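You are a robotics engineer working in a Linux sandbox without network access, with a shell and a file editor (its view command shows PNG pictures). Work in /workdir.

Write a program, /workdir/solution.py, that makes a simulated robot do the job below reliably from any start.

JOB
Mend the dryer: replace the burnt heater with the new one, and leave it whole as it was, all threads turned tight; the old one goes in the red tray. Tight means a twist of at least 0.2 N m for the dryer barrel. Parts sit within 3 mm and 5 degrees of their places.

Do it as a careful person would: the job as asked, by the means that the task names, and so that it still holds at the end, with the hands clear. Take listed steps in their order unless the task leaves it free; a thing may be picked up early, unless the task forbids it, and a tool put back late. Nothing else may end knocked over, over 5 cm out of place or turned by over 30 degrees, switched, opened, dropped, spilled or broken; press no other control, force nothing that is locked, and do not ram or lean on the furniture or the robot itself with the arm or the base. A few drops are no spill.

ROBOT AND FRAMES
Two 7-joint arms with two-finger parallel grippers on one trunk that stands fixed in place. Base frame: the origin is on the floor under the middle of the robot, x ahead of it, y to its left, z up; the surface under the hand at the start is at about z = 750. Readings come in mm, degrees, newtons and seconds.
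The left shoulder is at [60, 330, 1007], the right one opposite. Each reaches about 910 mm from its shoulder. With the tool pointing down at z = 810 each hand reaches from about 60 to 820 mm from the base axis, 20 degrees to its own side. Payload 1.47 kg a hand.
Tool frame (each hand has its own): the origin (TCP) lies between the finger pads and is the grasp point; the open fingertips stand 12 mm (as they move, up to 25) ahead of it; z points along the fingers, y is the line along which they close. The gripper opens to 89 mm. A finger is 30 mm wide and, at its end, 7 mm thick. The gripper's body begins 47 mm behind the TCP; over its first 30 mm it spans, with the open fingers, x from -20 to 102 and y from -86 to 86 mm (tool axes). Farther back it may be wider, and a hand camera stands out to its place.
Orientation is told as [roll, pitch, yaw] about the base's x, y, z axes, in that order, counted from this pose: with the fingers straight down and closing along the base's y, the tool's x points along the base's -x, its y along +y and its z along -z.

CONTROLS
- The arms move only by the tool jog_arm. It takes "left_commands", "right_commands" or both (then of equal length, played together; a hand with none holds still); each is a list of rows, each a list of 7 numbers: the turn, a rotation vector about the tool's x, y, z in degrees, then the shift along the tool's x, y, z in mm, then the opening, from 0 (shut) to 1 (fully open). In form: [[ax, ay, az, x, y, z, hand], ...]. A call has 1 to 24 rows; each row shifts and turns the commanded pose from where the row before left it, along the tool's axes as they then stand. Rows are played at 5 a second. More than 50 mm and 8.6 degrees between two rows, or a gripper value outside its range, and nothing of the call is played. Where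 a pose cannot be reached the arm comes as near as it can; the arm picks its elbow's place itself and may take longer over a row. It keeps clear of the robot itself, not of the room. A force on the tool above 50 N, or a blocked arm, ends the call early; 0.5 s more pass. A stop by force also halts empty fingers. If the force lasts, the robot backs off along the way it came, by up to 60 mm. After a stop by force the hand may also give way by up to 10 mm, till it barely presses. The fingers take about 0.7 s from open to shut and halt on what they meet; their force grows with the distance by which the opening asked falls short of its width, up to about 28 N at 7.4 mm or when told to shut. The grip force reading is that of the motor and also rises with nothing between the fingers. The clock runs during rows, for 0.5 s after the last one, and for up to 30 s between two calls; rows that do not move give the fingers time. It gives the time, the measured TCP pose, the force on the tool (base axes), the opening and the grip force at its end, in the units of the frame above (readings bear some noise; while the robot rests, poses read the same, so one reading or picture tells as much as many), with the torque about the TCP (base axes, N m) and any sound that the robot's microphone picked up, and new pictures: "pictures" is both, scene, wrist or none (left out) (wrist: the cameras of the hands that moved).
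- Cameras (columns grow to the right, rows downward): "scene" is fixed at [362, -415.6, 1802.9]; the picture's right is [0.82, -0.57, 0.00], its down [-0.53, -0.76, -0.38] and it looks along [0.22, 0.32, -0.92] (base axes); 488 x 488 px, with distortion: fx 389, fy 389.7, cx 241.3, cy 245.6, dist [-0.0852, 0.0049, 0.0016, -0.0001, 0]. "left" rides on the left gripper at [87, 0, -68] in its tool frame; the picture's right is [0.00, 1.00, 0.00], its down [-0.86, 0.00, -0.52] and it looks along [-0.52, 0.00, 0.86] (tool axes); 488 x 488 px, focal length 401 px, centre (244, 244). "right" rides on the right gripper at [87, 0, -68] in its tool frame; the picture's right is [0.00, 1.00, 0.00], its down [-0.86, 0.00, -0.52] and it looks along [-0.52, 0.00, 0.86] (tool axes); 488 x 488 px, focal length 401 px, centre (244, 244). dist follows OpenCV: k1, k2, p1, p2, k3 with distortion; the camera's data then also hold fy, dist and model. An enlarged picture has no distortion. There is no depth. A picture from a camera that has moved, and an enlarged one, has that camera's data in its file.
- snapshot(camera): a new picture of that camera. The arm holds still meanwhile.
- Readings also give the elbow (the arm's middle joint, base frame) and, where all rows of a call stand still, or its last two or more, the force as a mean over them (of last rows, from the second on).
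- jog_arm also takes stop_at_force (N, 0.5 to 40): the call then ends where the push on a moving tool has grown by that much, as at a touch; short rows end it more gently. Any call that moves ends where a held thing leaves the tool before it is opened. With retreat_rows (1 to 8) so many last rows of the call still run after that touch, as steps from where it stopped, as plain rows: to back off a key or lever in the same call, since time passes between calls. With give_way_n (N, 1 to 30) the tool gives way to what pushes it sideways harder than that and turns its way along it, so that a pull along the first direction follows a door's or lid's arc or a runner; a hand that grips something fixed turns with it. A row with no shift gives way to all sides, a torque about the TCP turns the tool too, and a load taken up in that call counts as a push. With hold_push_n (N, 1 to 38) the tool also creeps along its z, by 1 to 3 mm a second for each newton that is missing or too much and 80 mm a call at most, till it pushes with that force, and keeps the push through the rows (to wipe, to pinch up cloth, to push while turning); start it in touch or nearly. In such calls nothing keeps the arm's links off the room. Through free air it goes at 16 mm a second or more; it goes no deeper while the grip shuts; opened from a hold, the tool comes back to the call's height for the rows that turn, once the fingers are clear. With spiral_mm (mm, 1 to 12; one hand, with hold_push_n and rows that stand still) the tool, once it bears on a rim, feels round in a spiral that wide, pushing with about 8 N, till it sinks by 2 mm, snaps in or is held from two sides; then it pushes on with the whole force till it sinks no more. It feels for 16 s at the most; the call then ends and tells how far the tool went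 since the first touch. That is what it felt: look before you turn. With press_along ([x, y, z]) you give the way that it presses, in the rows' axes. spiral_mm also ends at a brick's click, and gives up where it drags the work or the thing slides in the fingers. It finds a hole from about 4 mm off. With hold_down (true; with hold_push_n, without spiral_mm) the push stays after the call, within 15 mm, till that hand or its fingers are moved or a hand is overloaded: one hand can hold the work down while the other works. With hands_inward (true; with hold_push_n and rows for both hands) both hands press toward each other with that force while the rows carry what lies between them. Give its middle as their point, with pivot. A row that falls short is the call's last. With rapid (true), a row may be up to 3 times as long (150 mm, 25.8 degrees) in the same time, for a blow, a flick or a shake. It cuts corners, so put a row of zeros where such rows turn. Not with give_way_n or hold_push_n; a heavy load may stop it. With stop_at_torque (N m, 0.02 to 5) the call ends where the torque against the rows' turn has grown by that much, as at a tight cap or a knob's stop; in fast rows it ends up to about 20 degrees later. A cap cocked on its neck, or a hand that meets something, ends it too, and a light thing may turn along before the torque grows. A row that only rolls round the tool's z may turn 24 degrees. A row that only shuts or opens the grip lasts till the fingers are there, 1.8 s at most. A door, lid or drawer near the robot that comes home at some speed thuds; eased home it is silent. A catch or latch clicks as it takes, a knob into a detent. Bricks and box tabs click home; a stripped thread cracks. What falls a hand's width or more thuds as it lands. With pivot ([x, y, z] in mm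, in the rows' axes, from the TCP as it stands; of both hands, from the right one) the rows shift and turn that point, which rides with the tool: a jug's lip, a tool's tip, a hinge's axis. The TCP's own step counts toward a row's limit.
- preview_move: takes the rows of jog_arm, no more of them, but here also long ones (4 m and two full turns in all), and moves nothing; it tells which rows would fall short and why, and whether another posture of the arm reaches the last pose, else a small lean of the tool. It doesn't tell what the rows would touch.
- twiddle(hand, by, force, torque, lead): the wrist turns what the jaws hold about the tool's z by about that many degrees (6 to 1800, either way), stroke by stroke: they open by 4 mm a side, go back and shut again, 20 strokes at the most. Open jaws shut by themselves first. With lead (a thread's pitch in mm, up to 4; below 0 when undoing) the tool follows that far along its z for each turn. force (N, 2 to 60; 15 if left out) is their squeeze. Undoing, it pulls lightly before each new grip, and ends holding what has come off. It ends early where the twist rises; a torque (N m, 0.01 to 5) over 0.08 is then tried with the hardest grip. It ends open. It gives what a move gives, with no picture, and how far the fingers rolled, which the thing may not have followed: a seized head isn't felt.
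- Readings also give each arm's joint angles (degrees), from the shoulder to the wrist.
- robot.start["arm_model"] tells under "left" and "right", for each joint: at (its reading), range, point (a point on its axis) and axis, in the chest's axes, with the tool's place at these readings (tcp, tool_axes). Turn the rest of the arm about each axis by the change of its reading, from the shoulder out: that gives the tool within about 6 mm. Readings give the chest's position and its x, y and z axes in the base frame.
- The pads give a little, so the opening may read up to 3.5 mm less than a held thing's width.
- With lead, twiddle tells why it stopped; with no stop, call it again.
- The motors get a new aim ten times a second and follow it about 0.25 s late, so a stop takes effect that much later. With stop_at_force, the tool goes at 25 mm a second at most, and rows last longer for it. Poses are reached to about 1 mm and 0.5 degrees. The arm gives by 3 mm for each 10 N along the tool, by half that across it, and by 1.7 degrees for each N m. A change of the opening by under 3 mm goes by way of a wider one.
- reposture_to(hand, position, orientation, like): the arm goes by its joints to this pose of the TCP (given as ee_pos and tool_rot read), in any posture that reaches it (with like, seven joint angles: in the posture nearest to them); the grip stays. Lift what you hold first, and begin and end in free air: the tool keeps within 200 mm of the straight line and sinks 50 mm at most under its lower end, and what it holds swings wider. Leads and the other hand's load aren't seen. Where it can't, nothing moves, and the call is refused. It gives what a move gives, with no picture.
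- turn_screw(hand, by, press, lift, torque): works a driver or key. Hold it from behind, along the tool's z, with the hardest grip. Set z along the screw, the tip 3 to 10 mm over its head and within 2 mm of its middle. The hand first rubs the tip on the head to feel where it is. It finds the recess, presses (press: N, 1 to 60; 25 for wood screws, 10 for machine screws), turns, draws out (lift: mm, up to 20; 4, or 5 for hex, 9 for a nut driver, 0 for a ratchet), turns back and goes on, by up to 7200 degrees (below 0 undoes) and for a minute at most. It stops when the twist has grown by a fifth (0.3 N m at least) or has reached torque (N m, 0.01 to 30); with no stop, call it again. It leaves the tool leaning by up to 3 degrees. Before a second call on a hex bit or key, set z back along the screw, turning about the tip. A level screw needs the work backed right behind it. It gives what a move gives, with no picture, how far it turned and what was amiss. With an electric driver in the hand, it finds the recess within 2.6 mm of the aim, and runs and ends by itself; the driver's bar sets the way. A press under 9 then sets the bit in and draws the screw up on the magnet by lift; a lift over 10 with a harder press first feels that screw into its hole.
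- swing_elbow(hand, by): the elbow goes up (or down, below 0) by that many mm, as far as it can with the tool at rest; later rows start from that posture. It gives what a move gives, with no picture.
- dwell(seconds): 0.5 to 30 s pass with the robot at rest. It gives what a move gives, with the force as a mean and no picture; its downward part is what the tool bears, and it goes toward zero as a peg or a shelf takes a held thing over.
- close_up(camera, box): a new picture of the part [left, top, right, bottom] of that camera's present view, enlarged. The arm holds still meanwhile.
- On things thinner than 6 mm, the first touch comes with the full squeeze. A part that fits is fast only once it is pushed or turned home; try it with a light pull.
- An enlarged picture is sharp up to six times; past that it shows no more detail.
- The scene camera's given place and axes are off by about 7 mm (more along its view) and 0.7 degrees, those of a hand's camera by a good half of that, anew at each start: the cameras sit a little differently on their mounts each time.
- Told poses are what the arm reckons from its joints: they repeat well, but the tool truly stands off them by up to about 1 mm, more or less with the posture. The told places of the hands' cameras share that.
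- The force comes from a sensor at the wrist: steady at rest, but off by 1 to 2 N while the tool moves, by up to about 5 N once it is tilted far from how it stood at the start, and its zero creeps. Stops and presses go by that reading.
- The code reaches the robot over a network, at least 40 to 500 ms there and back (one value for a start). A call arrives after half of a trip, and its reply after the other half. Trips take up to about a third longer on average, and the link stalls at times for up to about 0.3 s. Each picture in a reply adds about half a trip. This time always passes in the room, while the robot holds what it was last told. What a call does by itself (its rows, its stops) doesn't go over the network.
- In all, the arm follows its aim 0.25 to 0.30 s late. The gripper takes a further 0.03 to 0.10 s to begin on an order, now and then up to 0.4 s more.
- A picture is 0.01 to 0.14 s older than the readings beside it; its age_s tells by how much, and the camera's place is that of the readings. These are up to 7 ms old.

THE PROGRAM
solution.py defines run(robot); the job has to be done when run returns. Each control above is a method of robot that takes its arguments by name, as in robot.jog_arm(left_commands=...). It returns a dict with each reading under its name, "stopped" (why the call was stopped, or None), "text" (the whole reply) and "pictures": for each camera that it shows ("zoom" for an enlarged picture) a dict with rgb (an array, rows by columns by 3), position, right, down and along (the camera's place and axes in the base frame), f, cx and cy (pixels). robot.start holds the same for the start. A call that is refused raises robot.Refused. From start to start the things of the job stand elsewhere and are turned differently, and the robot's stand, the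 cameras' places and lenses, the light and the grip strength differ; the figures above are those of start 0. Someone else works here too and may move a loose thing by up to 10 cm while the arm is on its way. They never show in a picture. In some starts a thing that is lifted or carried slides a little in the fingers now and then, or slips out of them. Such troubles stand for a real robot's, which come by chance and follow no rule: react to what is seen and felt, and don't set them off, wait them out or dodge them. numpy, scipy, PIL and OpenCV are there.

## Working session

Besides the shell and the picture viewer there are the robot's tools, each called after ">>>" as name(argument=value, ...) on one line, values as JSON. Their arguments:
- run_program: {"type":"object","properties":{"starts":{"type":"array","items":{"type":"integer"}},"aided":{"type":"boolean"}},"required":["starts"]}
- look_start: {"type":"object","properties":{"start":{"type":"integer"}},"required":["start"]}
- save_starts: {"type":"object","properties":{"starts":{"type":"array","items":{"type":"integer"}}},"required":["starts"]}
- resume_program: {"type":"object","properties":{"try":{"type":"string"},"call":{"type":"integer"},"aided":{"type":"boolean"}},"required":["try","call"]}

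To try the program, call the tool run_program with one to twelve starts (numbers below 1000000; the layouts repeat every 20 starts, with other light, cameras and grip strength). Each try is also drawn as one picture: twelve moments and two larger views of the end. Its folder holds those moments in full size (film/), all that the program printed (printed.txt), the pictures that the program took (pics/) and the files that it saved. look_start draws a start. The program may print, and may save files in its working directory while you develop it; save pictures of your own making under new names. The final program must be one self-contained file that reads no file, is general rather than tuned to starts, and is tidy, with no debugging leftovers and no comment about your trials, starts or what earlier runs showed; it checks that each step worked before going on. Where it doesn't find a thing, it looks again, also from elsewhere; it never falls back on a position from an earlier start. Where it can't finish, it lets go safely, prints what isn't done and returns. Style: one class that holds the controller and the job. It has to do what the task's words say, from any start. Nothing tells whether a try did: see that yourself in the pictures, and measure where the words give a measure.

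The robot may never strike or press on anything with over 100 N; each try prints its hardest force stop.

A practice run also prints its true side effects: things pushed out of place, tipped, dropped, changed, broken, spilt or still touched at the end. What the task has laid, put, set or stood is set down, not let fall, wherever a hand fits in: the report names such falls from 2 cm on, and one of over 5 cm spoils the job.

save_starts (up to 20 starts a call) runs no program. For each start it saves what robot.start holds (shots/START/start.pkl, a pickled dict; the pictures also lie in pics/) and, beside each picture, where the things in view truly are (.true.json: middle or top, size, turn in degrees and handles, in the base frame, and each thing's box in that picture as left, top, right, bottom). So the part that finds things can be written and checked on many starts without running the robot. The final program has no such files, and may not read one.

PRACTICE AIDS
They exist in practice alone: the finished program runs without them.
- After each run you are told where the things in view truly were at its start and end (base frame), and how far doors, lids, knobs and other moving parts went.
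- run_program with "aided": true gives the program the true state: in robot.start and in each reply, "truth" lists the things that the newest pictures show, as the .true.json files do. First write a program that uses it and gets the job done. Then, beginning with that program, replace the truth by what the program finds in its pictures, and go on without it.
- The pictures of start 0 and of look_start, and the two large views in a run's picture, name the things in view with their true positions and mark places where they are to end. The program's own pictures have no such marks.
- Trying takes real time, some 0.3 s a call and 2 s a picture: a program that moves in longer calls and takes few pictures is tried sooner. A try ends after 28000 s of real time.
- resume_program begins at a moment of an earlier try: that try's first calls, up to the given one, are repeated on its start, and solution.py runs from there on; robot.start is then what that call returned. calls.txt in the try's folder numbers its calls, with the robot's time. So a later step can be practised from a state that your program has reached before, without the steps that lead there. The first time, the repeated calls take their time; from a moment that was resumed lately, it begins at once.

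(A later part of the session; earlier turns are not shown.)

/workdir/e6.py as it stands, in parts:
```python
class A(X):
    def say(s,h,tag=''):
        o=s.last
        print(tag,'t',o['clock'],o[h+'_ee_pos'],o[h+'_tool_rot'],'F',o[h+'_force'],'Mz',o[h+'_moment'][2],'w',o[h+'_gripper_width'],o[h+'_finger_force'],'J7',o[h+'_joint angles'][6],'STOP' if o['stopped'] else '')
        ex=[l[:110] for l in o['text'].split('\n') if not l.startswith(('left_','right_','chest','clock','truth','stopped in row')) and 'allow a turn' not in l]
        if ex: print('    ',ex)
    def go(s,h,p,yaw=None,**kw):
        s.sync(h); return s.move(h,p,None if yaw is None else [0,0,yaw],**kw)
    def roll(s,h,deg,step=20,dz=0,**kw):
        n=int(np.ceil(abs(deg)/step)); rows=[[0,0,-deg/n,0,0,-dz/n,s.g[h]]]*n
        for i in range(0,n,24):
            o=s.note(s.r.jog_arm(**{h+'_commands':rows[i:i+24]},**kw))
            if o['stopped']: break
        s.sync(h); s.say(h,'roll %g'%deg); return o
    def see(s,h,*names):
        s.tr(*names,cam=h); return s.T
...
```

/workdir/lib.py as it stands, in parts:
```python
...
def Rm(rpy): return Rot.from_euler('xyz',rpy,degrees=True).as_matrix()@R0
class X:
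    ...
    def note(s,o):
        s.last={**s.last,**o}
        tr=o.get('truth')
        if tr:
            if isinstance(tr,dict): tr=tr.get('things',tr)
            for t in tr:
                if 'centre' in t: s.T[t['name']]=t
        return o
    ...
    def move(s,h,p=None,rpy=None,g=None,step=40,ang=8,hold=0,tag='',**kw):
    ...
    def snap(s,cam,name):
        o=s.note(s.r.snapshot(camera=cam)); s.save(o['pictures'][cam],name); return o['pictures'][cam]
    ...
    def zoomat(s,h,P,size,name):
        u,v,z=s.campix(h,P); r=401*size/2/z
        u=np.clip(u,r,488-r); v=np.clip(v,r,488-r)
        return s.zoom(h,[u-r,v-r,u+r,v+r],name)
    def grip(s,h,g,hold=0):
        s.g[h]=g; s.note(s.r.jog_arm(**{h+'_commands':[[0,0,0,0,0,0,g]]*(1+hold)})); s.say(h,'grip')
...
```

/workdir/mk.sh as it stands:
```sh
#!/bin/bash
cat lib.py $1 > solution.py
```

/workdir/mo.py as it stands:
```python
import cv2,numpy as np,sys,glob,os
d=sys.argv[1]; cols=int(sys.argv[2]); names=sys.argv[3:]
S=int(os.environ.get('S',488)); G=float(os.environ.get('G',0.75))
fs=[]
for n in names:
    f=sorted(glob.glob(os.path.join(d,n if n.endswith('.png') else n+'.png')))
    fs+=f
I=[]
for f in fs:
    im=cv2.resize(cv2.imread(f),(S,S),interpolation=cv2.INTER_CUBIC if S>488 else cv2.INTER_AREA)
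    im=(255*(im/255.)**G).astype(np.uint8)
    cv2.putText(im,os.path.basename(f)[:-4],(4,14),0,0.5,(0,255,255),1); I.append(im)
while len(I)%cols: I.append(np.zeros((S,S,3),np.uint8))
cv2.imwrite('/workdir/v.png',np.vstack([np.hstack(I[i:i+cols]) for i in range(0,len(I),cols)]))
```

```bash
cd /workdir; cat runs/008_start2/printed.txt | sed 's/\[47.0, 4[57].0, [0-9.]*\]//; s/\[5[67].0, 5[56].0, [0-9.]*\]//; s/\[183.0, 66.0, 70.0\]//; s/\.0\b//g' | grep -v "^move\|^grip"
```

```text
roll -270 t 12.4 [480.5, -34.6, 878.4] [0, -0.1, 89.7] F [-0.1, 0.1, -0.2] Mz -0.01 w 76 0 J7 144.1 
roll 2 t 17.2 [479.2, -35.4, 878.5] [0, -0.1, 91.2] F [-1.2, 0, 0.2] Mz -0.36 w 55.6 27.9 J7 142.7 
roll 2 t 18.5 [479.6, -35.4, 878.6] [0.2, -0.1, 93.2] F [-2.4, 0.6, 0.7] Mz -0.35 w 55.6 27.5 J7 140.8 
roll 2 t 19.9 [479.3, -35.5, 878.6] [0.1, -0.1, 95.5] F [-2, 1.5, 0.2] Mz -0.36 w 55.6 28 J7 138.9 
roll 2 t 21.1 [479.5, -35.3, 878.6] [0.2, 0, 97.4] F [-3.8, -0.5, 2.9] Mz -0.36 w 55.6 27.2 J7 137.3 
roll 262 t 29.8 [479.6, -34.9, 880] [-0.2, 0.2, 0.3] F [-3, -0.5, 4.6] Mz -0.03 w 55.6 27.5 J7 -104 
       dryer barrel [480, -36, 851]  yaw -180 tilt 0 [806, 896]
       spare dryer body [480, -94, 793]  yaw -90 tilt 0 [758, 828]
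roll -270 t 36.3 [480.3, -35.4, 878.3] [0, 0.1, 89.9] F [-0.1, 0, -0.1] Mz -0.01 w 76 0.1 J7 144.4 
roll 270 t 48.7 [479.7, -34.8, 881.2] [-0.3, 0, 0] F [-0.4, -0.5, 4.2] Mz -0.06 w 56.8 27.5 J7 -103.8 
       dryer barrel [480, -36, 852]  yaw 90 tilt 0 [807, 897]
       spare dryer body [480, -94, 793]  yaw -90 tilt 0 [758, 828]
roll -270 t 55.4 [479.5, -35.3, 878.9] [-0.2, -0.1, 89.8] F [-0.4, 0.4, 0.3] Mz 0 w 76 0 J7 144 
roll 270 t 67.8 [480.3, -34.7, 883] [0, 0.1, 0] F [-1.2, -1, 4.4] Mz -0.04 w 55.6 27.7 J7 -103.9 
       dryer barrel [480, -35, 854]  yaw 0 tilt 0 [809, 898]
       spare dryer body [481, -94, 793]  yaw -90 tilt 0 [758, 828]
roll -270 t 74.2 [480.1, -34.6, 881.6] [0.4, 0, 90] F [-0.1, 0.1, -0.4] Mz 0 w 76 0.1 J7 143.6 
roll 290 t 87.2 [480.3, -34.8, 884] [-0.2, -0.2, 20.2] F [-0.8, 0.2, 4.2] Mz 0 w 56.8 28.3 J7 -123.2 
       dryer barrel [481, -35, 855]  yaw -70 tilt 0 [810, 900]
       spare dryer body [481, -94, 793]  yaw -90 tilt 0 [758, 828]
       dryer barrel [480, -36, 864]  yaw -70 tilt 0 [819, 909]
       spare dryer body [481, -94, 793]  yaw -90 tilt 0 [758, 828]
       dryer barrel [480, -36, 945]  yaw -90 tilt 1 [900, 990]
       dryer nozzle [480, -36, 999]  yaw -90 tilt 1 [982, 1016]
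       dryer barrel [395, -379, 945]  yaw -90 tilt 0 [900, 991]
       dryer nozzle [395, -379, 999]  yaw -90 tilt 0 [982, 1017]
down t 104.8 [394.9, -380.7, 824.3] [0.1, 0.2, 0] F [-0.1, 0.2, 0.3] Mz 0.01 w 56.8 27.4 J7 -133.6 STOP
       dryer barrel [395, -381, 795]  yaw -91 tilt 0 [750, 840]
       dryer nozzle [395, -381, 849]  yaw -91 tilt 0 [832, 866]
       heat shield [480, -35, 905]  yaw -90 tilt 1 [877, 933]
       front grille [480, -35, 935]  yaw -90 tilt 1 [926, 943]
       burnt heater [480, -36, 897]  yaw -90 tilt 3 [872, 922]
       heat shield [396, -259, 904]  yaw -89 tilt 1 [876, 932]
       front grille [395, -259, 934]  yaw -89 tilt 1 [925, 942]
down t 131.2 [394.5, -259.6, 793.2] [0.2, 0, 0] F [0.2, 0.1, 0.1] Mz 0.01 w 47.2 28.3 J7 -114.9 STOP
       heat shield [394, -260, 777]  yaw -90 tilt 0 [750, 805]
       front grille [394, -260, 807]  yaw -90 tilt 0 [799, 815]
       burnt heater [480, -36, 872]  yaw -91 tilt 0 [848, 897]
       burnt heater [551, -299, 872]  yaw -91 tilt 0 [848, 896]
       red tray [551, -298, 765] [140, 110, 30] yaw -86 tilt 0 [750, 780]
down t 155.3 [551.8, -298.3, 795.5] [-0.1, 0.2, 0] F [-0.3, 0.2, 0.1] Mz 0.01 w 38 27.8 J7 -130.8 STOP
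       burnt heater [551, -299, 778]  yaw -91 tilt 0 [754, 802]
       red tray [551, -298, 765] [140, 110, 30] yaw -86 tilt 0 [750, 780]
       new heater [418, 86, 774]  yaw 86 tilt 0 [750, 798]
       new heater [418, 86, 774]  yaw 86 tilt 0 [750, 798]
       new heater [419, 86, 876]  yaw 86 tilt 0 [852, 900]
       new heater [481, -34, 866]  yaw 30 tilt 0 [842, 890]
       spare dryer body [481, -94, 793]  yaw -90 tilt 0 [758, 828]
down t 185.4 [479.1, -34.5, 852.2] [0.2, 0, -0.2] F [0.6, -0.9, 0.7] Mz 0.02 w 37.6 27.8 J7 -138 STOP
       new heater [480, -35, 838]  yaw 30 tilt 0 [814, 862]
       spare dryer body [481, -94, 793]  yaw -90 tilt 0 [758, 828]
       heat shield [394, -260, 777]  yaw -90 tilt 0 [750, 805]
       front grille [394, -260, 807]  yaw -90 tilt 0 [799, 815]
       heat shield [394, -261, 905]  yaw -90 tilt 0 [877, 932]
       front grille [394, -261, 934]  yaw -90 tilt 0 [926, 942]
       heat shield [481, -36, 900]  yaw -90 tilt 0 [872, 927]
       front grille [480, -36, 929]  yaw -90 tilt 0 [921, 937]
down t 215.5 [480.7, -34.9, 871.8] [-0.1, 0.2, 0] F [0, -0.2, 0.2] Mz 0 w 47.2 27.9 J7 -107 STOP
       new heater [480, -35, 838]  yaw 30 tilt 0 [814, 862]
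       heat shield [479, -35, 844]  yaw -90 tilt 0 [817, 872]
       front grille [480, -35, 874]  yaw -89 tilt 0 [866, 882]
       dryer barrel [395, -381, 795]  yaw -91 tilt 0 [750, 840]
       dryer nozzle [395, -381, 849]  yaw -91 tilt 0 [832, 866]
       dryer barrel [395, -381, 946]  yaw -91 tilt 0 [901, 991]
       dryer nozzle [395, -381, 1000]  yaw -91 tilt 1 [983, 1017]
       dryer barrel [480, -36, 937]  yaw -91 tilt 1 [891, 982]
       dryer nozzle [480, -36, 991]  yaw -91 tilt 0 [973, 1008]
       front grille [480, -36, 874]  yaw -89 tilt 0 [866, 882]
       dryer barrel [480, -36, 855]  yaw -91 tilt 0 [810, 900]
       spare dryer body [480, -94, 793]  yaw -90 tilt 0 [758, 828]
roll -270 t 257.7 [479.7, -35, 883.3] [-0.1, -0.5, 90.2] F [0, 0.2, -4.4] Mz 0.01 w 56.8 27.9 J7 142.3 
       dryer barrel [480, -36, 855]  yaw -1 tilt 0 [809, 900]
       spare dryer body [480, -94, 794]  yaw -91 tilt 0 [758, 830]
roll 270 t 263.6 [480.1, -34.5, 884.2] [0.3, 0, 0.6] F [0.2, 0.2, -0.3] Mz 0 w 76 0 J7 -104.5 
roll -270 t 277 [480.1, -35.2, 882.9] [0.1, 0, 89.9] F [0.1, 1, -1.4] Mz 0.02 w 55.6 27.5 J7 143.4 
       dryer barrel [481, -36, 853]  yaw 90 tilt 1 [808, 898]
       spare dryer body [480, -94, 794]  yaw -90 tilt 1 [758, 830]
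roll 270 t 283.9 [479.1, -34.8, 883.9] [-0.4, -0.2, 0] F [-0.1, 0.5, -0.2] Mz -0.01 w 76 0 J7 -103.7 
roll -270 t 296.2 [480.6, -35, 882.1] [0, -0.4, 89.9] F [0.8, 3, -0.1] Mz 0.04 w 56.8 27.6 J7 143.2 
       dryer barrel [481, -37, 851]  yaw 180 tilt 1 [806, 897]
       spare dryer body [480, -95, 793]  yaw -91 tilt 1 [757, 829]
roll 270 t 302.4 [480.9, -35.3, 882.2] [0.1, 0.1, 0] F [-0.2, 0.1, 0] Mz -0.01 w 76 0 J7 -103.9 
roll -270 t 315.5 [479.2, -35.3, 880.9] [0.2, -0.2, 104.9] F [-2.3, 0.1, -0.1] Mz -0.22 w 55.6 27.8 J7 130.2 STOP
       dryer barrel [480, -35, 849]  yaw -75 tilt 0 [804, 895]
       spare dryer body [480, -93, 793]  yaw -89 tilt 0 [757, 829]
roll -1.5 t 317.5 [480.1, -36.4, 881.2] [0, -0.3, 103.8] F [0.5, 0, 0.3] Mz 0.01 w 55.6 28.1 J7 131 
dwell t 318.9 [479.9, -35.7, 881.1] [0, -0.4, 103.8] F [0, 0.2, -0.1] Mz 0.02 w 55.6 27.5 J7 131 
       dryer barrel [480, -35, 850]  yaw -76 tilt 1 [804, 895]
       spare dryer body [480, -93, 793]  yaw -90 tilt 1 [757, 829]
roll -1.5 t 320.9 [480, -35.7, 881] [-0.1, -0.3, 102.7] F [0.6, 0.2, 0] Mz 0.24 w 55.6 28.2 J7 132.1 
dwell t 322.4 [480, -35.7, 881] [-0.1, -0.3, 102.7] F [0.9, 0.5, -0.3] Mz 0.24 w 55.6 27.2 J7 132.1 
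       dryer barrel [480, -35, 850]  yaw -77 tilt 1 [804, 895]
       spare dryer body [480, -93, 793]  yaw -91 tilt 1 [757, 829]
roll -1.5 t 324.5 [479.9, -35.6, 880.9] [-0.1, -0.3, 101.3] F [0.4, 0.3, -0.1] Mz 0.25 w 55.6 27.4 J7 133.4 
dwell t 326 [480, -35.6, 880.9] [-0.1, -0.3, 101.3] F [0.2, 0.2, 0] Mz 0.23 w 55.6 27.5 J7 133.4 
       dryer barrel [481, -35, 850]  yaw -79 tilt 0 [804, 895]
       spare dryer body [480, -93, 793]  yaw -91 tilt 0 [757, 829]
roll -1.5 t 327.9 [480, -35.6, 880.9] [-0.1, -0.3, 99.8] F [0.6, 0.3, -0.3] Mz 0.27 w 55.6 27.6 J7 134.8 
dwell t 329.4 [480, -35.6, 880.9] [-0.1, -0.3, 99.8] F [0.2, 0.1, -0.2] Mz 0.25 w 55.6 27.3 J7 134.8 
       dryer barrel [481, -35, 850]  yaw -80 tilt 0 [804, 895]
       spare dryer body [480, -93, 793]  yaw -91 tilt 0 [757, 829]
roll -1.5 t 331.4 [480, -35.6, 880.8] [-0.1, -0.3, 98.3] F [0.2, 0.2, 0] Mz 0.29 w 55.6 27.8 J7 136.1 
dwell t 333 [480, -35.5, 880.8] [-0.1, -0.3, 98.3] F [0, 0.3, -0.5] Mz 0.28 w 55.6 28 J7 136.2 
       dryer barrel [481, -35, 849]  yaw -82 tilt 0 [804, 895]
       spare dryer body [480, -93, 793]  yaw -91 tilt 0 [757, 829]
roll -1.5 t 334.9 [480, -35.5, 880.7] [0, -0.3, 96.8] F [0, 0.5, 0.1] Mz 0.28 w 55.6 27.8 J7 137.5 
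dwell t 336.4 [480, -35.5, 880.7] [0, -0.3, 96.8] F [0.5, 0.3, -0.2] Mz 0.29 w 55.6 27.5 J7 137.6 
       dryer barrel [481, -35, 849]  yaw -83 tilt 0 [804, 895]
       spare dryer body [480, -93, 793]  yaw -91 tilt 0 [757, 829]
```

```bash
cd /workdir; sed -n 44,62p runs/008_start2/calls.txt; grep -n "t 1[01][0-9]\.\|t 12[0-9]\." runs/008_start2/printed.txt; python3 - <<'E'
s=open('e6.py').read()
open('libA.py','w').write(open('lib.py').read()+s[:s.index('def run')])
E
sed -i 's/lib.py/libA.py/' mk.sh; ls runs/008_start2/pics | head -40
```

```text
44 104.8 s jog_arm
45 106.4 s jog_arm
46 106.9 s snapshot
47 109.0 s jog_arm
48 112.0 s jog_arm
49 114.5 s jog_arm
50 115.7 s jog_arm
51 118.0 s jog_arm
52 121.2 s jog_arm
53 121.7 s snapshot
54 125.2 s jog_arm
55 125.7 s snapshot
56 128.4 s jog_arm
57 131.2 s jog_arm
58 132.7 s jog_arm
59 133.1 s snapshot
60 135.2 s jog_arm
61 137.5 s jog_arm
62 139.1 s jog_arm
46:move t 101.8 [394.9, -380.9, 838.6] [0.1, 0.2, 0.0] F [-0.1, 0.5, -1.0] Mz 0.0 w 56.8 28.1 J7 -133.4 
47:down t 104.8 [394.9, -380.7, 824.3] [0.1, 0.2, 0.0] F [-0.1, 0.2, 0.3] Mz 0.01 w 56.8 27.4 J7 -133.6 STOP
48:grip t 106.4 [395.0, -380.8, 824.3] [0.1, 0.2, 0.0] F [-0.1, 0.1, 0.0] Mz 0.01 w 88.8 0.0 J7 -133.6 
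51:move t 109.0 [394.1, -379.2, 959.8] [0.0, -0.2, 0.0] F [-0.4, 0.3, -0.2] Mz -0.01 w 88.8 0.0 J7 -132.8 
52:move t 112.0 [480.1, -35.1, 958.6] [-0.1, 0.0, 0.0] F [0.2, 0.3, 0.3] Mz -0.01 w 88.8 0.0 J7 -106.1 
53:move t 114.5 [479.9, -35.0, 859.7] [-0.2, 0.1, -0.1] F [-0.1, 0.1, -0.2] Mz -0.01 w 70.8 0.0 J7 -102.9 
54:move t 115.7 [480.2, -35.2, 859.8] [0.2, 0.3, -0.1] F [-0.3, 0.5, -0.3] Mz 0.0 w 70.8 0.1 J7 -103.2 
55:grip t 118.0 [480.2, -35.5, 859.6] [0.2, 0.3, -0.1] F [-0.2, 0.5, -0.3] Mz -0.01 w 47.2 27.6 J7 -103.2 
56:move t 121.2 [479.7, -34.4, 920.6] [-0.2, 0.0, -0.1] F [-0.1, 0.3, -0.9] Mz -0.01 w 47.2 28.0 J7 -104.9 
60:move t 125.2 [396.4, -258.9, 919.6] [0.1, -0.3, 0.2] F [-0.2, 0.1, -0.8] Mz 0.0 w 47.2 28.1 J7 -117.2 
63:move t 128.4 [394.7, -260.9, 806.9] [0.2, 0.0, 0.0] F [0.1, 0.1, -0.4] Mz 0.0 w 47.2 27.6 J7 -115.3 
000_left.json
000_left.png
000_right.json
000_right.png
000_scene.json
000_scene.png
019_right.json
019_right.png
029_right.json
029_right.png
039_right.json
039_right.png
049_right.json
049_right.png
052_right.json
052_right.png
054_right.json
054_right.png
057_right.json
057_right.png
062_right.json
062_right.png
071_right.json
071_right.png
074_right.json
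074_right.png
079_right.json
079_right.png
087_right.json
087_right.png
088_scene.json
088_scene.png
090_right.json
090_right.png
096_right.json
096_right.png
101_left.json
101_left.png
105_left.json
105_left.png
```

```bash
cd /workdir; cat > e7.py <<'E'
def run(robot):
    x=A(robot); h='right'; x.g[h]=0
    D=np.array([480.2,-35.3])
    x.go(h,[*D,868],0,step=4); x.see(h,'shield','burnt'); x.zoomat(h,[*D,820],70,'z0')
    for k in range(4):
        x.note(robot.dwell(seconds=2)); x.say(h,'dwell'); x.see(h,'shield','burnt')
    x.zoomat(h,[*D,820],70,'z1')
    x.go(h,[*D,858],0,step=2,stop_at_force=4); x.see(h,'shield','burnt')
    x.go(h,[*D,868],0,step=1); x.see(h,'shield','burnt')
    x.go(h,[*D,858],0,step=2,stop_at_force=4); x.see(h,'shield','burnt')
    x.go(h,[*D,868],0,step=10); x.see(h,'shield','burnt')
    x.roll(h,-10); x.see(h,'shield','burnt')
E
./mk.sh e7.py
```

```text
(no output)
```

>>> resume_program(try="runs/008_start2", call=51, aided=true)

```text
start 2: the program ran to its end; ended at 151 s after 22 calls; force stops 0; side effects: hd shield is still touched; hd grille is still touched; picture: runs/009_start2/film.png
truly, at the start (base frame, mm): new heater middle [418.0, 86.0, 774.0], turned 86.0 degrees; front grille middle [480.0, -35.0, 874.0], turned -90.0 degrees; dryer barrel middle [480.0, -35.0, 849.0], turned -90.0 degrees; dryer nozzle middle [480.0, -35.0, 903.0], turned -90.0 degrees; red tray top [551.0, -298.0, 754.0], turned -86.0 degrees; spare dryer body middle [480.0, -94.0, 793.0], turned -90.0 degrees; red tray middle [551.0, -298.0, 765.0], turned -86.0 degrees; dryer jig middle [480.0, -80.0, 775.0], turned -90.0 degrees; spray trigger middle [736.0, -80.0, 917.0], turned to -0.0 degrees (shut 0.0,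 open 20.0); heater board middle [530.0, 191.0, 754.0], turned -74.0 degrees; spray bottle middle [715.0, -86.0, 853.0], turned -165.0 degrees
truly, at the end (base frame, mm): new heater middle [418.0, 86.0, 774.0], turned 86.0 degrees; heat shield middle [481.0, -36.0, 852.0], turned -99.0 degrees; front grille middle [480.0, -36.0, 882.0], turned -99.0 degrees; dryer barrel middle [395.0, -381.0, 795.0], turned -91.0 degrees; dryer nozzle middle [395.0, -381.0, 849.0], turned -91.0 degrees; burnt heater middle [481.0, -36.0, 838.0], turned -90.0 degrees; spare dryer body middle [480.0, -94.0, 793.0], turned -90.0 degrees; dryer jig middle [480.0, -80.0, 775.0], turned -90.0 degrees; spray bottle middle [715.0, -86.0, 853.0], turned -165.0 degrees; heater board middle [530.0, 191.0, 754.0], turned -74.0 degrees; spray trigger middle [736.0, -80.0, 917.0], turned to -0.0 degrees (shut 0.0, open 20.0); red cloth middle [732.0, 19.0, 761.0], its own corners [[675.0, -36.0, 756.0], [659.0, -24.0, 757.0], [794.0, -21.0, 759.0], [808.0, -14.0, 756.0]], 43% lying open; red tray middle [551.0, -298.0, 765.0], turned -86.0 degrees; tray middle [760.0, -17.0, 759.0], turned -93.0 degrees; middle desk drawer middle [520.0, -252.0, 628.0], slid to 0.0 (shut 0.0, open 350.0); kettle switch middle [878.0, 84.0, 947.0], turned to 0.0 degrees (shut 0.0, open 14.0)
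truly, parts that move: spray trigger turns from 0 (shut) to 20 (open) degrees: -0 at the start, -0 to -0 on the way, -0 at the end; left desk drawer slides from 0 (shut) to 350 (open) mm: 0 at the start, 0 to 0 on the way, 0 at the end; middle desk drawer slides from 0 (shut) to 350 (open) mm: 0 at the start, 0 to 0 on the way, 0 at the end; kettle switch turns from 0 (shut) to 14 (open) degrees: 0 at the start, 0 to 0 on the way, 0 at the end
.1 
       heat shield [481.0, -36.0, 852.0] [47.0, 47.0, 55.0] yaw -90.0 tilt 1 [824.0, 880.0]
       burnt heater [481.0, -35.0, 838.0] [47.0, 45.0, 48.0] yaw -90.0 tilt 0 [814.0, 862.0]
dwell t 127.8 [480.6, -35.3, 867.6] [0.0, -0.3, -0.1] F [-0.2, 0.2, -0.5] Mz 0.0 w 47.2 27.6 J7 -103.1 
       heat shield [481.0, -36.0, 852.0] [47.0, 47.0, 55.0] yaw -90.0 tilt 1 [824.0, 880.0]
       burnt heater [481.0, -35.0, 838.0] [47.0, 45.0, 48.0] yaw -90.0 tilt 0 [814.0, 862.0]
dwell t 131.6 [480.6, -35.3, 867.6] [0.0, -0.3, -0.1] F [-0.2, 0.3, -0.7] Mz 0.0 w 47.2 27.2 J7 -103.1 
       heat shield [481.0, -36.0, 852.0] [47.0, 47.0, 55.0] yaw -90.0 tilt 1 [824.0, 880.0]
       burnt heater [481.0, -35.0, 838.0] [47.0, 45.0, 48.0] yaw -90.0 tilt 0 [814.0, 862.0]
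dwell t 135.4 [480.6, -35.3, 867.6] [0.0, -0.3, -0.1] F [0.0, 0.1, -0.7] Mz 0.0 w 47.2 27.9 J7 -103.1 
       heat shield [481.0, -36.0, 852.0] [47.0, 47.0, 55.0] yaw -90.0 tilt 1 [824.0, 880.0]
       burnt heater [481.0, -35.0, 838.0] [47.0, 45.0, 48.0] yaw -90.0 tilt 0 [814.0, 862.0]
move t 138.8 [480.6, -34.4, 859.8] [-0.1, 0.2, 0.4] F [-0.1, 0.1, 2.5] Mz 0.0 w 47.2 27.7 J7 -103.6 
       heat shield [481.0, -35.0, 844.0] [47.0, 47.0, 55.0] yaw -89.0 tilt 0 [817.0, 872.0]
       burnt heater [481.0, -35.0, 838.0] [47.0, 45.0, 48.0] yaw -90.0 tilt 0 [814.0, 862.0]
move t 142.5 [479.8, -35.6, 866.6] [-0.1, 0.1, -0.2] F [-0.1, 0.1, -0.3] Mz -0.02 w 47.2 27.4 J7 -103.3 
       heat shield [480.0, -36.0, 851.0] [47.0, 47.0, 55.0] yaw -90.0 tilt 0 [823.0, 879.0]
       burnt heater [480.0, -36.0, 838.0] [47.0, 45.0, 48.0] yaw -90.0 tilt 0 [814.0, 862.0]
move t 145.9 [480.3, -34.9, 859.9] [0.2, -0.2, -0.2] F [0.3, 0.1, 0.2] Mz 0.01 w 47.2 27.8 J7 -102.9 STOP
       heat shield [480.0, -36.0, 845.0] [47.0, 47.0, 55.0] yaw -90.0 tilt 1 [817.0, 872.0]
       burnt heater [480.0, -36.0, 838.0] [47.0, 45.0, 48.0] yaw -90.0 tilt 0 [814.0, 862.0]
move t 147.9 [480.9, -36.3, 868.1] [-0.1, 0.2, 0.3] F [0.1, 0.3, -0.7] Mz 0.01 w 47.2 28.6 J7 -104.0 
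       heat shield [481.0, -37.0, 853.0] [47.0, 47.0, 55.0] yaw -89.0 tilt 0 [825.0, 880.0]
       burnt heater [481.0, -36.0, 838.0] [47.0, 45.0, 48.0] yaw -90.0 tilt 0 [814.0, 862.0]
roll -10 t 149.8 [480.7, -36.1, 867.9] [-0.1, 0.3, -9.8] F [-0.1, 0.7, -0.7] Mz 0.0 w 47.2 27.8 J7 -94.3 
       heat shield [481.0, -36.0, 852.0] [47.0, 47.0, 55.0] yaw -99.0 tilt 0 [825.0, 880.0]
       burnt heater [481.0, -36.0, 838.0] [47.0, 45.0, 48.0] yaw -90.0 tilt 0 [814.0, 862.0]
```

```bash
cd /workdir; python3 mo.py runs/009_start2 2 z0 z1
```

```text
(no output)
```

View /workdir/v.png

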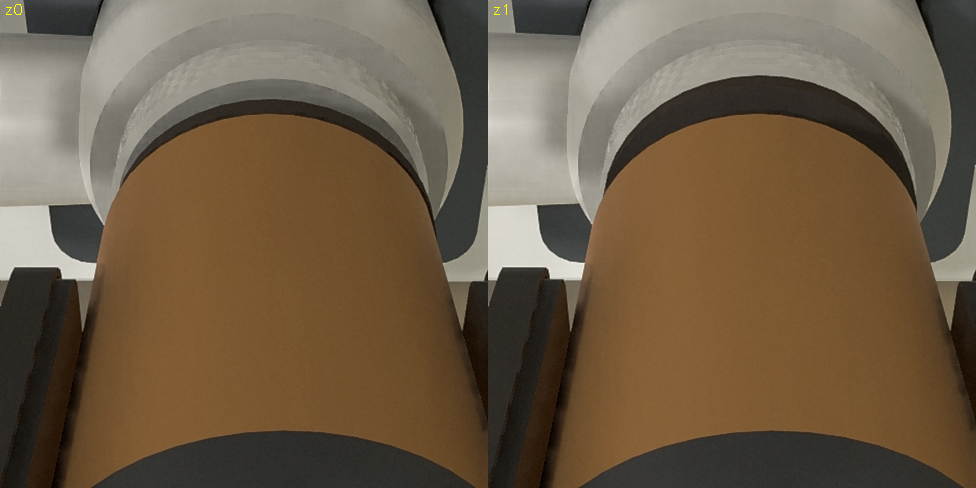

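```bash
cd /workdir; head -8 runs/009_start2/printed.txt; python3 -c "
import pickle,numpy as np
from lib import *
for n in ['runs/003_start3/d1','runs/003_start3/d1z','runs/003_start3/card12','runs/009_start2/z0']:
    p,T,o=pickle.load(open(n+'.pkl','rb')); print({k:v for k,v in p.items() if k!='rgb'})
    h='left' if '003' in n else 'right'
    R=Rm(o[h+'_tool_rot']); print('  in tool',R.T@(p['position']-np.array(o[h+'_ee_pos'])),R.T@p['along'],R.T@p['right'])
for s in range(20):
    st=pickle.load(open(f'shots/{s}/start.pkl','rb'))
    out=[]
    for h in ['left','right']:
        p=st['pictures'][h];R=Rm(st[h+'_tool_rot']); out+=[np.round(R.T@(p['position']-np.array(st[h+'_ee_pos'])),1),np.round(R.T@p['along'],3),p['f'],p['cx'],p.get('dist'), st[h+'_tool_rot']]
    print(s,*out)
"
```

```text
move t 119.6 [480.6, -35.2, 867.7] [0.0, -0.3, -0.1] F [0.0, 0.4, -0.7] Mz 0.0 w 47.2 27.3 J7 -103.1 
       heat shield [481.0, -36.0, 852.0] [47.0, 47.0, 55.0] yaw -90.0 tilt 1 [824.0, 880.0]
       burnt heater [481.0, -35.0, 846.0] [47.0, 45.0, 48.0] yaw -90.0 tilt 0 [821.0, 870.0]
dwell t 124.2 [480.6, -35.3, 867.6] [0.0, -0.3, -0.1] F [-0.2, 0.1, -0.6] Mz -0.01 w 47.2 28.1 J7 -103.1 
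       heat shield [481.0, -36.0, 852.0] [47.0, 47.0, 55.0] yaw -90.0 tilt 1 [824.0, 880.0]
       burnt heater [481.0, -35.0, 838.0] [47.0, 45.0, 48.0] yaw -90.0 tilt 0 [814.0, 862.0]
dwell t 127.8 [480.6, -35.3, 867.6] [0.0, -0.3, -0.1] F [-0.2, 0.2, -0.5] Mz 0.0 w 47.2 27.6 J7 -103.1 
       heat shield [481.0, -36.0, 852.0] [47.0, 47.0, 55.0] yaw -90.0 tilt 1 [824.0, 880.0]
{'position': array([ 474.5,  -35.9, 1087.7]), 'right': array([-0.0036,  1.    ,  0.0043]), 'down': array([0.8577, 0.0009, 0.5142]), 'along': array([ 0.5142,  0.0055, -0.8577]), 'f': 401.4, 'cx': 244.0, 'cy': 244.0, 'age_s': 0.054}
  in tool [ 8.67174992e+01  1.87914871e-02 -6.67488200e+01] [-0.51571225  0.00220967  0.85680638] [ 1.16831398e-04  1.00001246e+00 -2.55445643e-03]
{'position': array([ 474.5,  -35.9, 1086.8]), 'right': array([-0.0035,  1.    ,  0.0047]), 'down': array([8.578e-01, 6.000e-04, 5.139e-01]), 'along': array([ 0.5139,  0.0058, -0.8578]), 'f': 911.0, 'cx': 245.1, 'cy': 326.8, 'age_s': 0.044}
  in tool [ 8.67159284e+01  1.72206940e-02 -6.58488228e+01] [-0.51541347  0.00251054  0.85690743] [ 1.75302907e-05  1.00001280e+00 -2.95463035e-03]
{'position': array([ 262.8, -132.1, 1797.9]), 'right': array([-0.0499, -0.9988,  0.    ]), 'down': array([-0.9276,  0.0464, -0.3706]), 'along': array([ 0.3701, -0.0185, -0.9288]), 'f': 2421.1, 'cx': 45.3, 'cy': 1059.8, 'age_s': 0.083}
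  in tool [ 100.87532076 -281.36505568 -681.31708851] [-0.37165367 -0.02141168  0.9281168 ] [ 0.05338608 -0.99861837 -0.00164974]
{'position': array([393.3, -35.1, 934.7]), 'right': array([0.0042, 1.    , 0.0016]), 'down': array([ 0.8531, -0.0044,  0.5217]), 'along': array([ 5.217e-01, -7.000e-04, -8.531e-01]), 'f': 1004.5, 'cx': 245.3, 'cy': 145.1, 'age_s': 0.043}
  in tool [ 8.69480353e+01 -5.23673187e-02 -6.74561814e+01] [-5.17226475e-01  2.10538875e-04  8.55819910e-01] [-0.00246301  1.00000581 -0.00158713]
0 [ 86.7   0.2 -67.6] [-0.516  0.001  0.856] 401.4 244.0 None [0.0, 0.0, 0.0] [ 86.7   0.2 -67.2] [-0.517  0.001  0.856] 401.4 244.0 None [0.1, 0.2, 0.0]
1 [ 86.5  -0.3 -67.5] [-0.517  0.     0.856] 401.4 244.0 None [-0.1, 0.0, 0.0] [ 86.4  -0.3 -67.4] [-0.517 -0.001  0.856] 401.4 244.0 None [0.0, 0.0, -0.1]
2 [ 86.6  -0.1 -67.6] [-0.518 -0.     0.855] 401.4 244.0 None [0.1, 0.1, 0.0] [ 86.8   0.2 -67.4] [-0.517 -0.     0.856] 401.4 244.0 None [0.0, 0.0, 0.1]
3 [ 86.2  -0.4 -67.4] [-0.517  0.     0.856] 401.4 244.0 None [0.1, 0.1, 0.2] [ 86.6  -0.2 -67.4] [-0.517  0.001  0.856] 401.4 244.0 None [0.0, 0.0, 0.1]
4 [ 86.2   0.2 -67.5] [-0.518  0.001  0.855] 401.4 244.0 None [0.0, 0.0, 0.0] [ 86.3  -0.1 -67.5] [-0.518 -0.001  0.856] 401.4 244.0 None [0.0, 0.0, -0.1]
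5 [ 86.5  -0.3 -67.8] [-0.517  0.001  0.856] 401.4 244.0 None [0.2, -0.1, -0.1] [ 86.4  -0.3 -67.5] [-0.517  0.     0.856] 401.4 244.0 None [0.0, 0.0, 0.0]
6 [ 86.4   0.4 -67.6] [-0.517 -0.     0.856] 401.4 244.0 None [-0.1, 0.1, 0.0] [ 86.3   0.1 -67.2] [-0.517  0.     0.856] 401.4 244.0 None [0.0, 0.0, 0.0]
7 [ 86.5  -0.3 -67.8] [-0.517  0.001  0.856] 401.4 244.0 None [0.0, 0.0, -0.1] [ 87.1  -0.4 -67.1] [-0.518  0.001  0.855] 401.4 244.0 None [-0.1, -0.1, 0.1]
8 [ 86.9   0.  -67.8] [-0.517  0.002  0.856] 401.4 244.0 None [0.0, 0.0, -0.1] [ 86.6   0.1 -67.2] [-0.518  0.002  0.856] 401.4 244.0 None [-0.1, 0.1, -0.1]
9 [ 86.3  -0.1 -67.6] [-0.517  0.     0.856] 401.4 244.0 None [0.0, 0.0, -0.1] [ 86.5  -0.2 -67.4] [-0.517  0.     0.856] 401.4 244.0 None [0.0, 0.0, -0.1]
10 [ 86.7   0.1 -67.4] [-0.517 -0.001  0.856] 401.4 244.0 None [0.0, 0.0, 0.0] [ 86.6   0.  -67.6] [-0.517 -0.001  0.856] 401.4 244.0 None [0.0, -0.1, 0.0]
11 [ 86.7  -0.2 -67.6] [-0.518  0.     0.855] 401.4 244.0 None [-0.1, 0.0, 0.1] [ 86.7   0.3 -67.5] [-0.517 -0.     0.856] 401.4 244.0 None [0.0, 0.0, 0.0]
12 [ 86.5  -0.5 -67.8] [-0.516 -0.002  0.857] 401.4 244.0 None [0.1, -0.1, 0.0] [ 87.   -0.2 -67. ] [-0.517 -0.001  0.856] 401.4 244.0 None [0.0, 0.1, 0.0]
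13 [ 86.8  -0.5 -67.6] [-0.518  0.001  0.856] 401.4 244.0 None [0.0, 0.0, 0.0] [ 86.7  -0.4 -67.5] [-0.517  0.     0.856] 401.4 244.0 None [0.0, 0.0, 0.0]
14 [ 86.4  -0.5 -67.5] [-0.517 -0.     0.856] 401.4 244.0 None [0.0, 0.0, 0.0] [ 86.8  -0.2 -67.3] [-0.517  0.     0.856] 401.4 244.0 None [-0.1, 0.0, 0.0]
15 [ 86.6   0.4 -67.4] [-0.518  0.     0.856] 401.4 244.0 None [0.0, 0.0, 0.0] [ 86.4   0.3 -67.3] [-0.517  0.     0.856] 401.4 244.0 None [0.0, 0.0, 0.0]
16 [ 86.    0.4 -66. ] [-0.518 -0.     0.855] 401.4 244.0 None [0.0, 0.1, -0.1] [ 86.5   0.4 -67.2] [-0.518 -0.     0.856] 401.4 244.0 None [0.0, 0.0, 0.0]
17 [ 86.4  -0.2 -67.6] [-0.517 -0.     0.856] 401.4 244.0 None [0.0, 0.1, 0.0] [ 86.5   0.1 -67.1] [-0.518 -0.     0.855] 401.4 244.0 None [0.1, 0.1, -0.1]
18 [ 86.9   0.3 -67.8] [-0.517 -0.     0.856] 401.4 244.0 None [0.0, 0.0, 0.0] [ 86.8   0.2 -67.5] [-0.517  0.001  0.856] 401.4 244.0 None [0.0, 0.0, 0.0]
19 [ 86.8  -0.2 -67.5] [-0.517  0.002  0.856] 401.4 244.0 None [0.0, 0.0, -0.1] [ 87.    0.3 -67.6] [-0.517  0.002  0.856] 401.4 244.0 None [0.0, 0.0, -0.1]
```

```bash
cd /workdir; cat > e8.py <<'E'
class B(A):
    k=0
    def go(s,h,p,yaw=None,**kw):
        R=None if yaw is None else ([0,0,yaw] if np.ndim(yaw)==0 else yaw)
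        return s.move(h,p,R,**kw)
    def roll(s,h,deg,step=24,**kw):
        n=int(np.ceil(abs(deg)/step)); rows=[[0,0,-deg/n,0,0,0,s.g[h]]]*n
        for i in range(0,n,24):
            o=s.note(s.r.jog_arm(**{h+'_commands':rows[i:i+24]},**kw))
            if o['stopped']: break
        s.R[h]=Rot.from_euler('z',deg,degrees=True).as_matrix()@s.R[h]
        if o['stopped']: s.R[h]=Rm(s.last[h+'_tool_rot'])
        s.say(h,'roll %g'%deg); return o
    def z(s,h,P,size,name,*show):
        s.k+=1; n='p%02d_%s_%s'%(s.k,h[0],name)
        if size: s.zoomat(h,P,size,n)
        else: s.snap(h,n)
        print('   pic',n)
        for t in s.last['truth']:
            if 'centre' in t and any(n in t['name'] for n in show): print('      ',t['name'],t['centre'],'yaw',t['yaw'],'tilt',t['tilt'],'rel',np.round(np.array(t['centre'])-s.last.get(h+'_ee_pos',np.zeros(3)),1))
    def held(s,h,name):
        if s.last[h+'_gripper_width']<25:
            print('LOST',name); s.z('scene',0,0,'lost',name); s.z(h,0,0,'lost',name); s.note(s.r.dwell(seconds=3)); s.z('scene',0,0,'lost',name); raise SystemExit
    def xy(s,n): return np.array(s.T[n]['centre'][:2])
def run(robot):
  try: job(robot)
  except SystemExit: pass
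def job(robot):
    x=B(robot); h='right'
    D=x.xy('dryer nozzle')
    P1=D+[-85,-345]; P2=D+[-85,-225]; LP=[D[0]-80,D[1]+280,1040]
    x.go('right',[D[0]-80,D[1]-260,1040],0); x.z('right',0,0,'survey')
    for h,sg in(('left',1),('right',-1)):
        x.go(h,[*D,1000],0,hold=1); x.z(h,[*D,860],170,'cal')
        x.go(h,[*D,950],0,hold=1); x.z(h,[*D,890],130,'cal')
        for k in range(2):
            x.roll(h,-120); x.z(h,[*D,890],130,'cal')
        if h=='left':
            x.roll(h,240); x.go(h,[*D,1000]); x.go(h,LP); x.z(h,0,0,'survey')
    x.roll(h,-35)
    x.go(h,[*D,880],g=.85,step=20,hold=2)
    for k in range(4):
        x.grip(h,0)
        x.roll(h,275)
        if k<3:
            x.grip(h,.85); x.roll(h,-275); x.go(h,[*D,881.5+1.5*k])
    x.go(h,[*D,900],step=5); x.go(h,[*D,970],step=14); x.held(h,'barrel')
    x.go(h,[*P1,970],0,step=30); x.held(h,'barrel'); x.go(h,[*P1,842],step=30,hold=1); x.held(h,'barrel'); x.z(h,0,0,'heldbarrel','barrel','nozzle')
    x.go(h,[*P1,815],stop_at_force=4,step=2,tag='down'); x.grip(h,1)
    x.go(h,[*P1,930]); x.go(h,[*D,915],0,hold=1); x.z(h,[*D,860],110,'stack','grille','shield'); D=x.xy('front grille')
    x.go(h,[*D,860],0,g=.8,step=20,hold=2); x.grip(h,0)
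    x.go(h,[*D,868],0,step=4); x.note(robot.dwell(seconds=4)); x.z(h,[*D,830],100,'lifted','shield','burnt')
    x.go(h,[*D,918],0,step=10); x.held(h,'shield'); x.go(h,[*P2,918],0,step=30); x.held(h,'shield'); x.go(h,[*P2,808],step=30,hold=1); x.held(h,'shield'); x.z(h,0,0,'heldshield','shield','grille')
    x.go(h,[*P2,780],stop_at_force=4,step=2,tag='down'); x.grip(h,.8)
    x.go(h,[*P2,910]); x.go(h,[*D,900],0,hold=1); x.z(h,[*D,840],100,'old','burnt'); D=x.xy('burnt heater'); x.go(h,[*D,853],0,step=20,hold=2); x.grip(h,0)
    x.go(h,[*D,885],0,step=8); x.held(h,'burnt'); x.z(h,[*D,830],110,'heldold','burnt')
    TR=x.xy('red tray')
    x.go(h,[*TR,885],0,step=30); x.held(h,'burnt'); x.z(h,0,0,'tray','burnt','red tray'); TR=x.xy('red tray'); x.go(h,[*TR,808],0,step=20); x.held(h,'burnt')
    x.go(h,[*TR,780],stop_at_force=4,step=2,tag='down'); x.grip(h,.7)
    x.go(h,[*TR,930],0,g=1); x.z(h,0,0,'intray','burnt','red tray'); x.go(h,[P2[0],P2[1]-60,950],0); x.z(h,0,0,'parked','shield','grille','barrel')
    h='left'
    H=x.T['new heater']['centre']; print('heater was',H)
    x.go(h,[H[0],H[1],900],0,hold=1); x.z(h,0,0,'newwide','new h'); t=x.T['new heater']; H=t['centre']
    yaw=(t['yaw']+90)%60-60
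    x.go(h,[H[0],H[1],845],yaw-60,g=.8,hold=1); x.z(h,H,100,'new','new h'); x.roll(h,60); x.z(h,H,100,'new','new h'); H=x.T['new heater']['centre']
    x.go(h,[H[0],H[1],H[2]+15],yaw,step=15,hold=2); x.grip(h,0)
    x.go(h,[H[0],H[1],880],yaw,step=20); x.held(h,'new h'); x.go(h,[*D,880],0,step=30,hold=2); x.held(h,'new h'); x.z(h,[*D,842],120,'heldnew','new h','body')
    off=np.array(x.T['new heater']['centre'])-x.last[h+'_ee_pos']; t=x.T['new heater']; print('fin error',(t['yaw']+90+30)%60-30)
    x.go(h,[*(D-off[:2]),880],hold=1); x.go(h,[*(D-off[:2]),840],stop_at_force=8,step=2,tag='down'); x.grip(h,.7)
    x.go(h,[*D,900],0,hold=1); x.z(h,[*D,840],100,'newin','new h','body'); x.go(h,LP,0)
    h='right'
    x.go(h,[*P2,850],0,hold=1); x.z(h,[*P2,790],120,'shield','shield','grille'); P2=x.xy('heat shield')
    x.go(h,[*P2,850],0,g=.8); x.go(h,[*P2,793],0,step=20,hold=2); x.grip(h,0); x.go(h,[*P2,918],0,step=20); x.held(h,'shield')
    D=x.xy('new heater')
    x.go(h,[*D,918],0,step=30,hold=2); x.held(h,'shield'); x.z(h,0,0,'hovershield','shield','grille','new h'); x.go(h,[*D,850],0,stop_at_force=8,step=3,tag='down'); x.grip(h,.8)
    x.go(h,[*D,915],0,hold=1); x.z(h,[*D,860],110,'stack','shield','grille','new h'); D=x.xy('front grille')
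    x.go(h,[*P1,930],0,g=1); x.go(h,[*P1,900],0,hold=1); x.z(h,[*P1,825],150,'barrel','barrel','nozzle'); P1=x.xy('dryer barrel')
    x.go(h,[*P1,900],0); x.go(h,[*P1,826],0,step=20,hold=2); x.grip(h,0); x.go(h,[*P1,970],0,step=20); x.held(h,'barrel')
    x.go(h,[*D,970],0,step=30,hold=2); x.held(h,'barrel'); x.z(h,0,0,'hoverbarrel','barrel','nozzle','grille'); x.go(h,[*D,878],0,stop_at_force=5,step=4,tag='down')
    z=x.p[h][2]; x.z(h,0,0,'onthread','barrel')
    for k in range(4):
        x.go(h,[*D,z-1.5*(k+1)])
        o=x.roll(h,-270 if k<3 else -235,stop_at_torque=0.2)
        if o['stopped'] or k==3: break
        x.grip(h,.85); x.roll(h,270); x.grip(h,0)
    for k in range(30):
        x.roll(h,-4)
        if x.last[h+'_moment'][2]>.33: break
    x.grip(h,.85); x.go(h,[*D,960],step=20); x.z(h,[*D,890],130,'end','barrel','nozzle','body','grille')
E
./mk.sh e8.py
```

```text
(no output)
```

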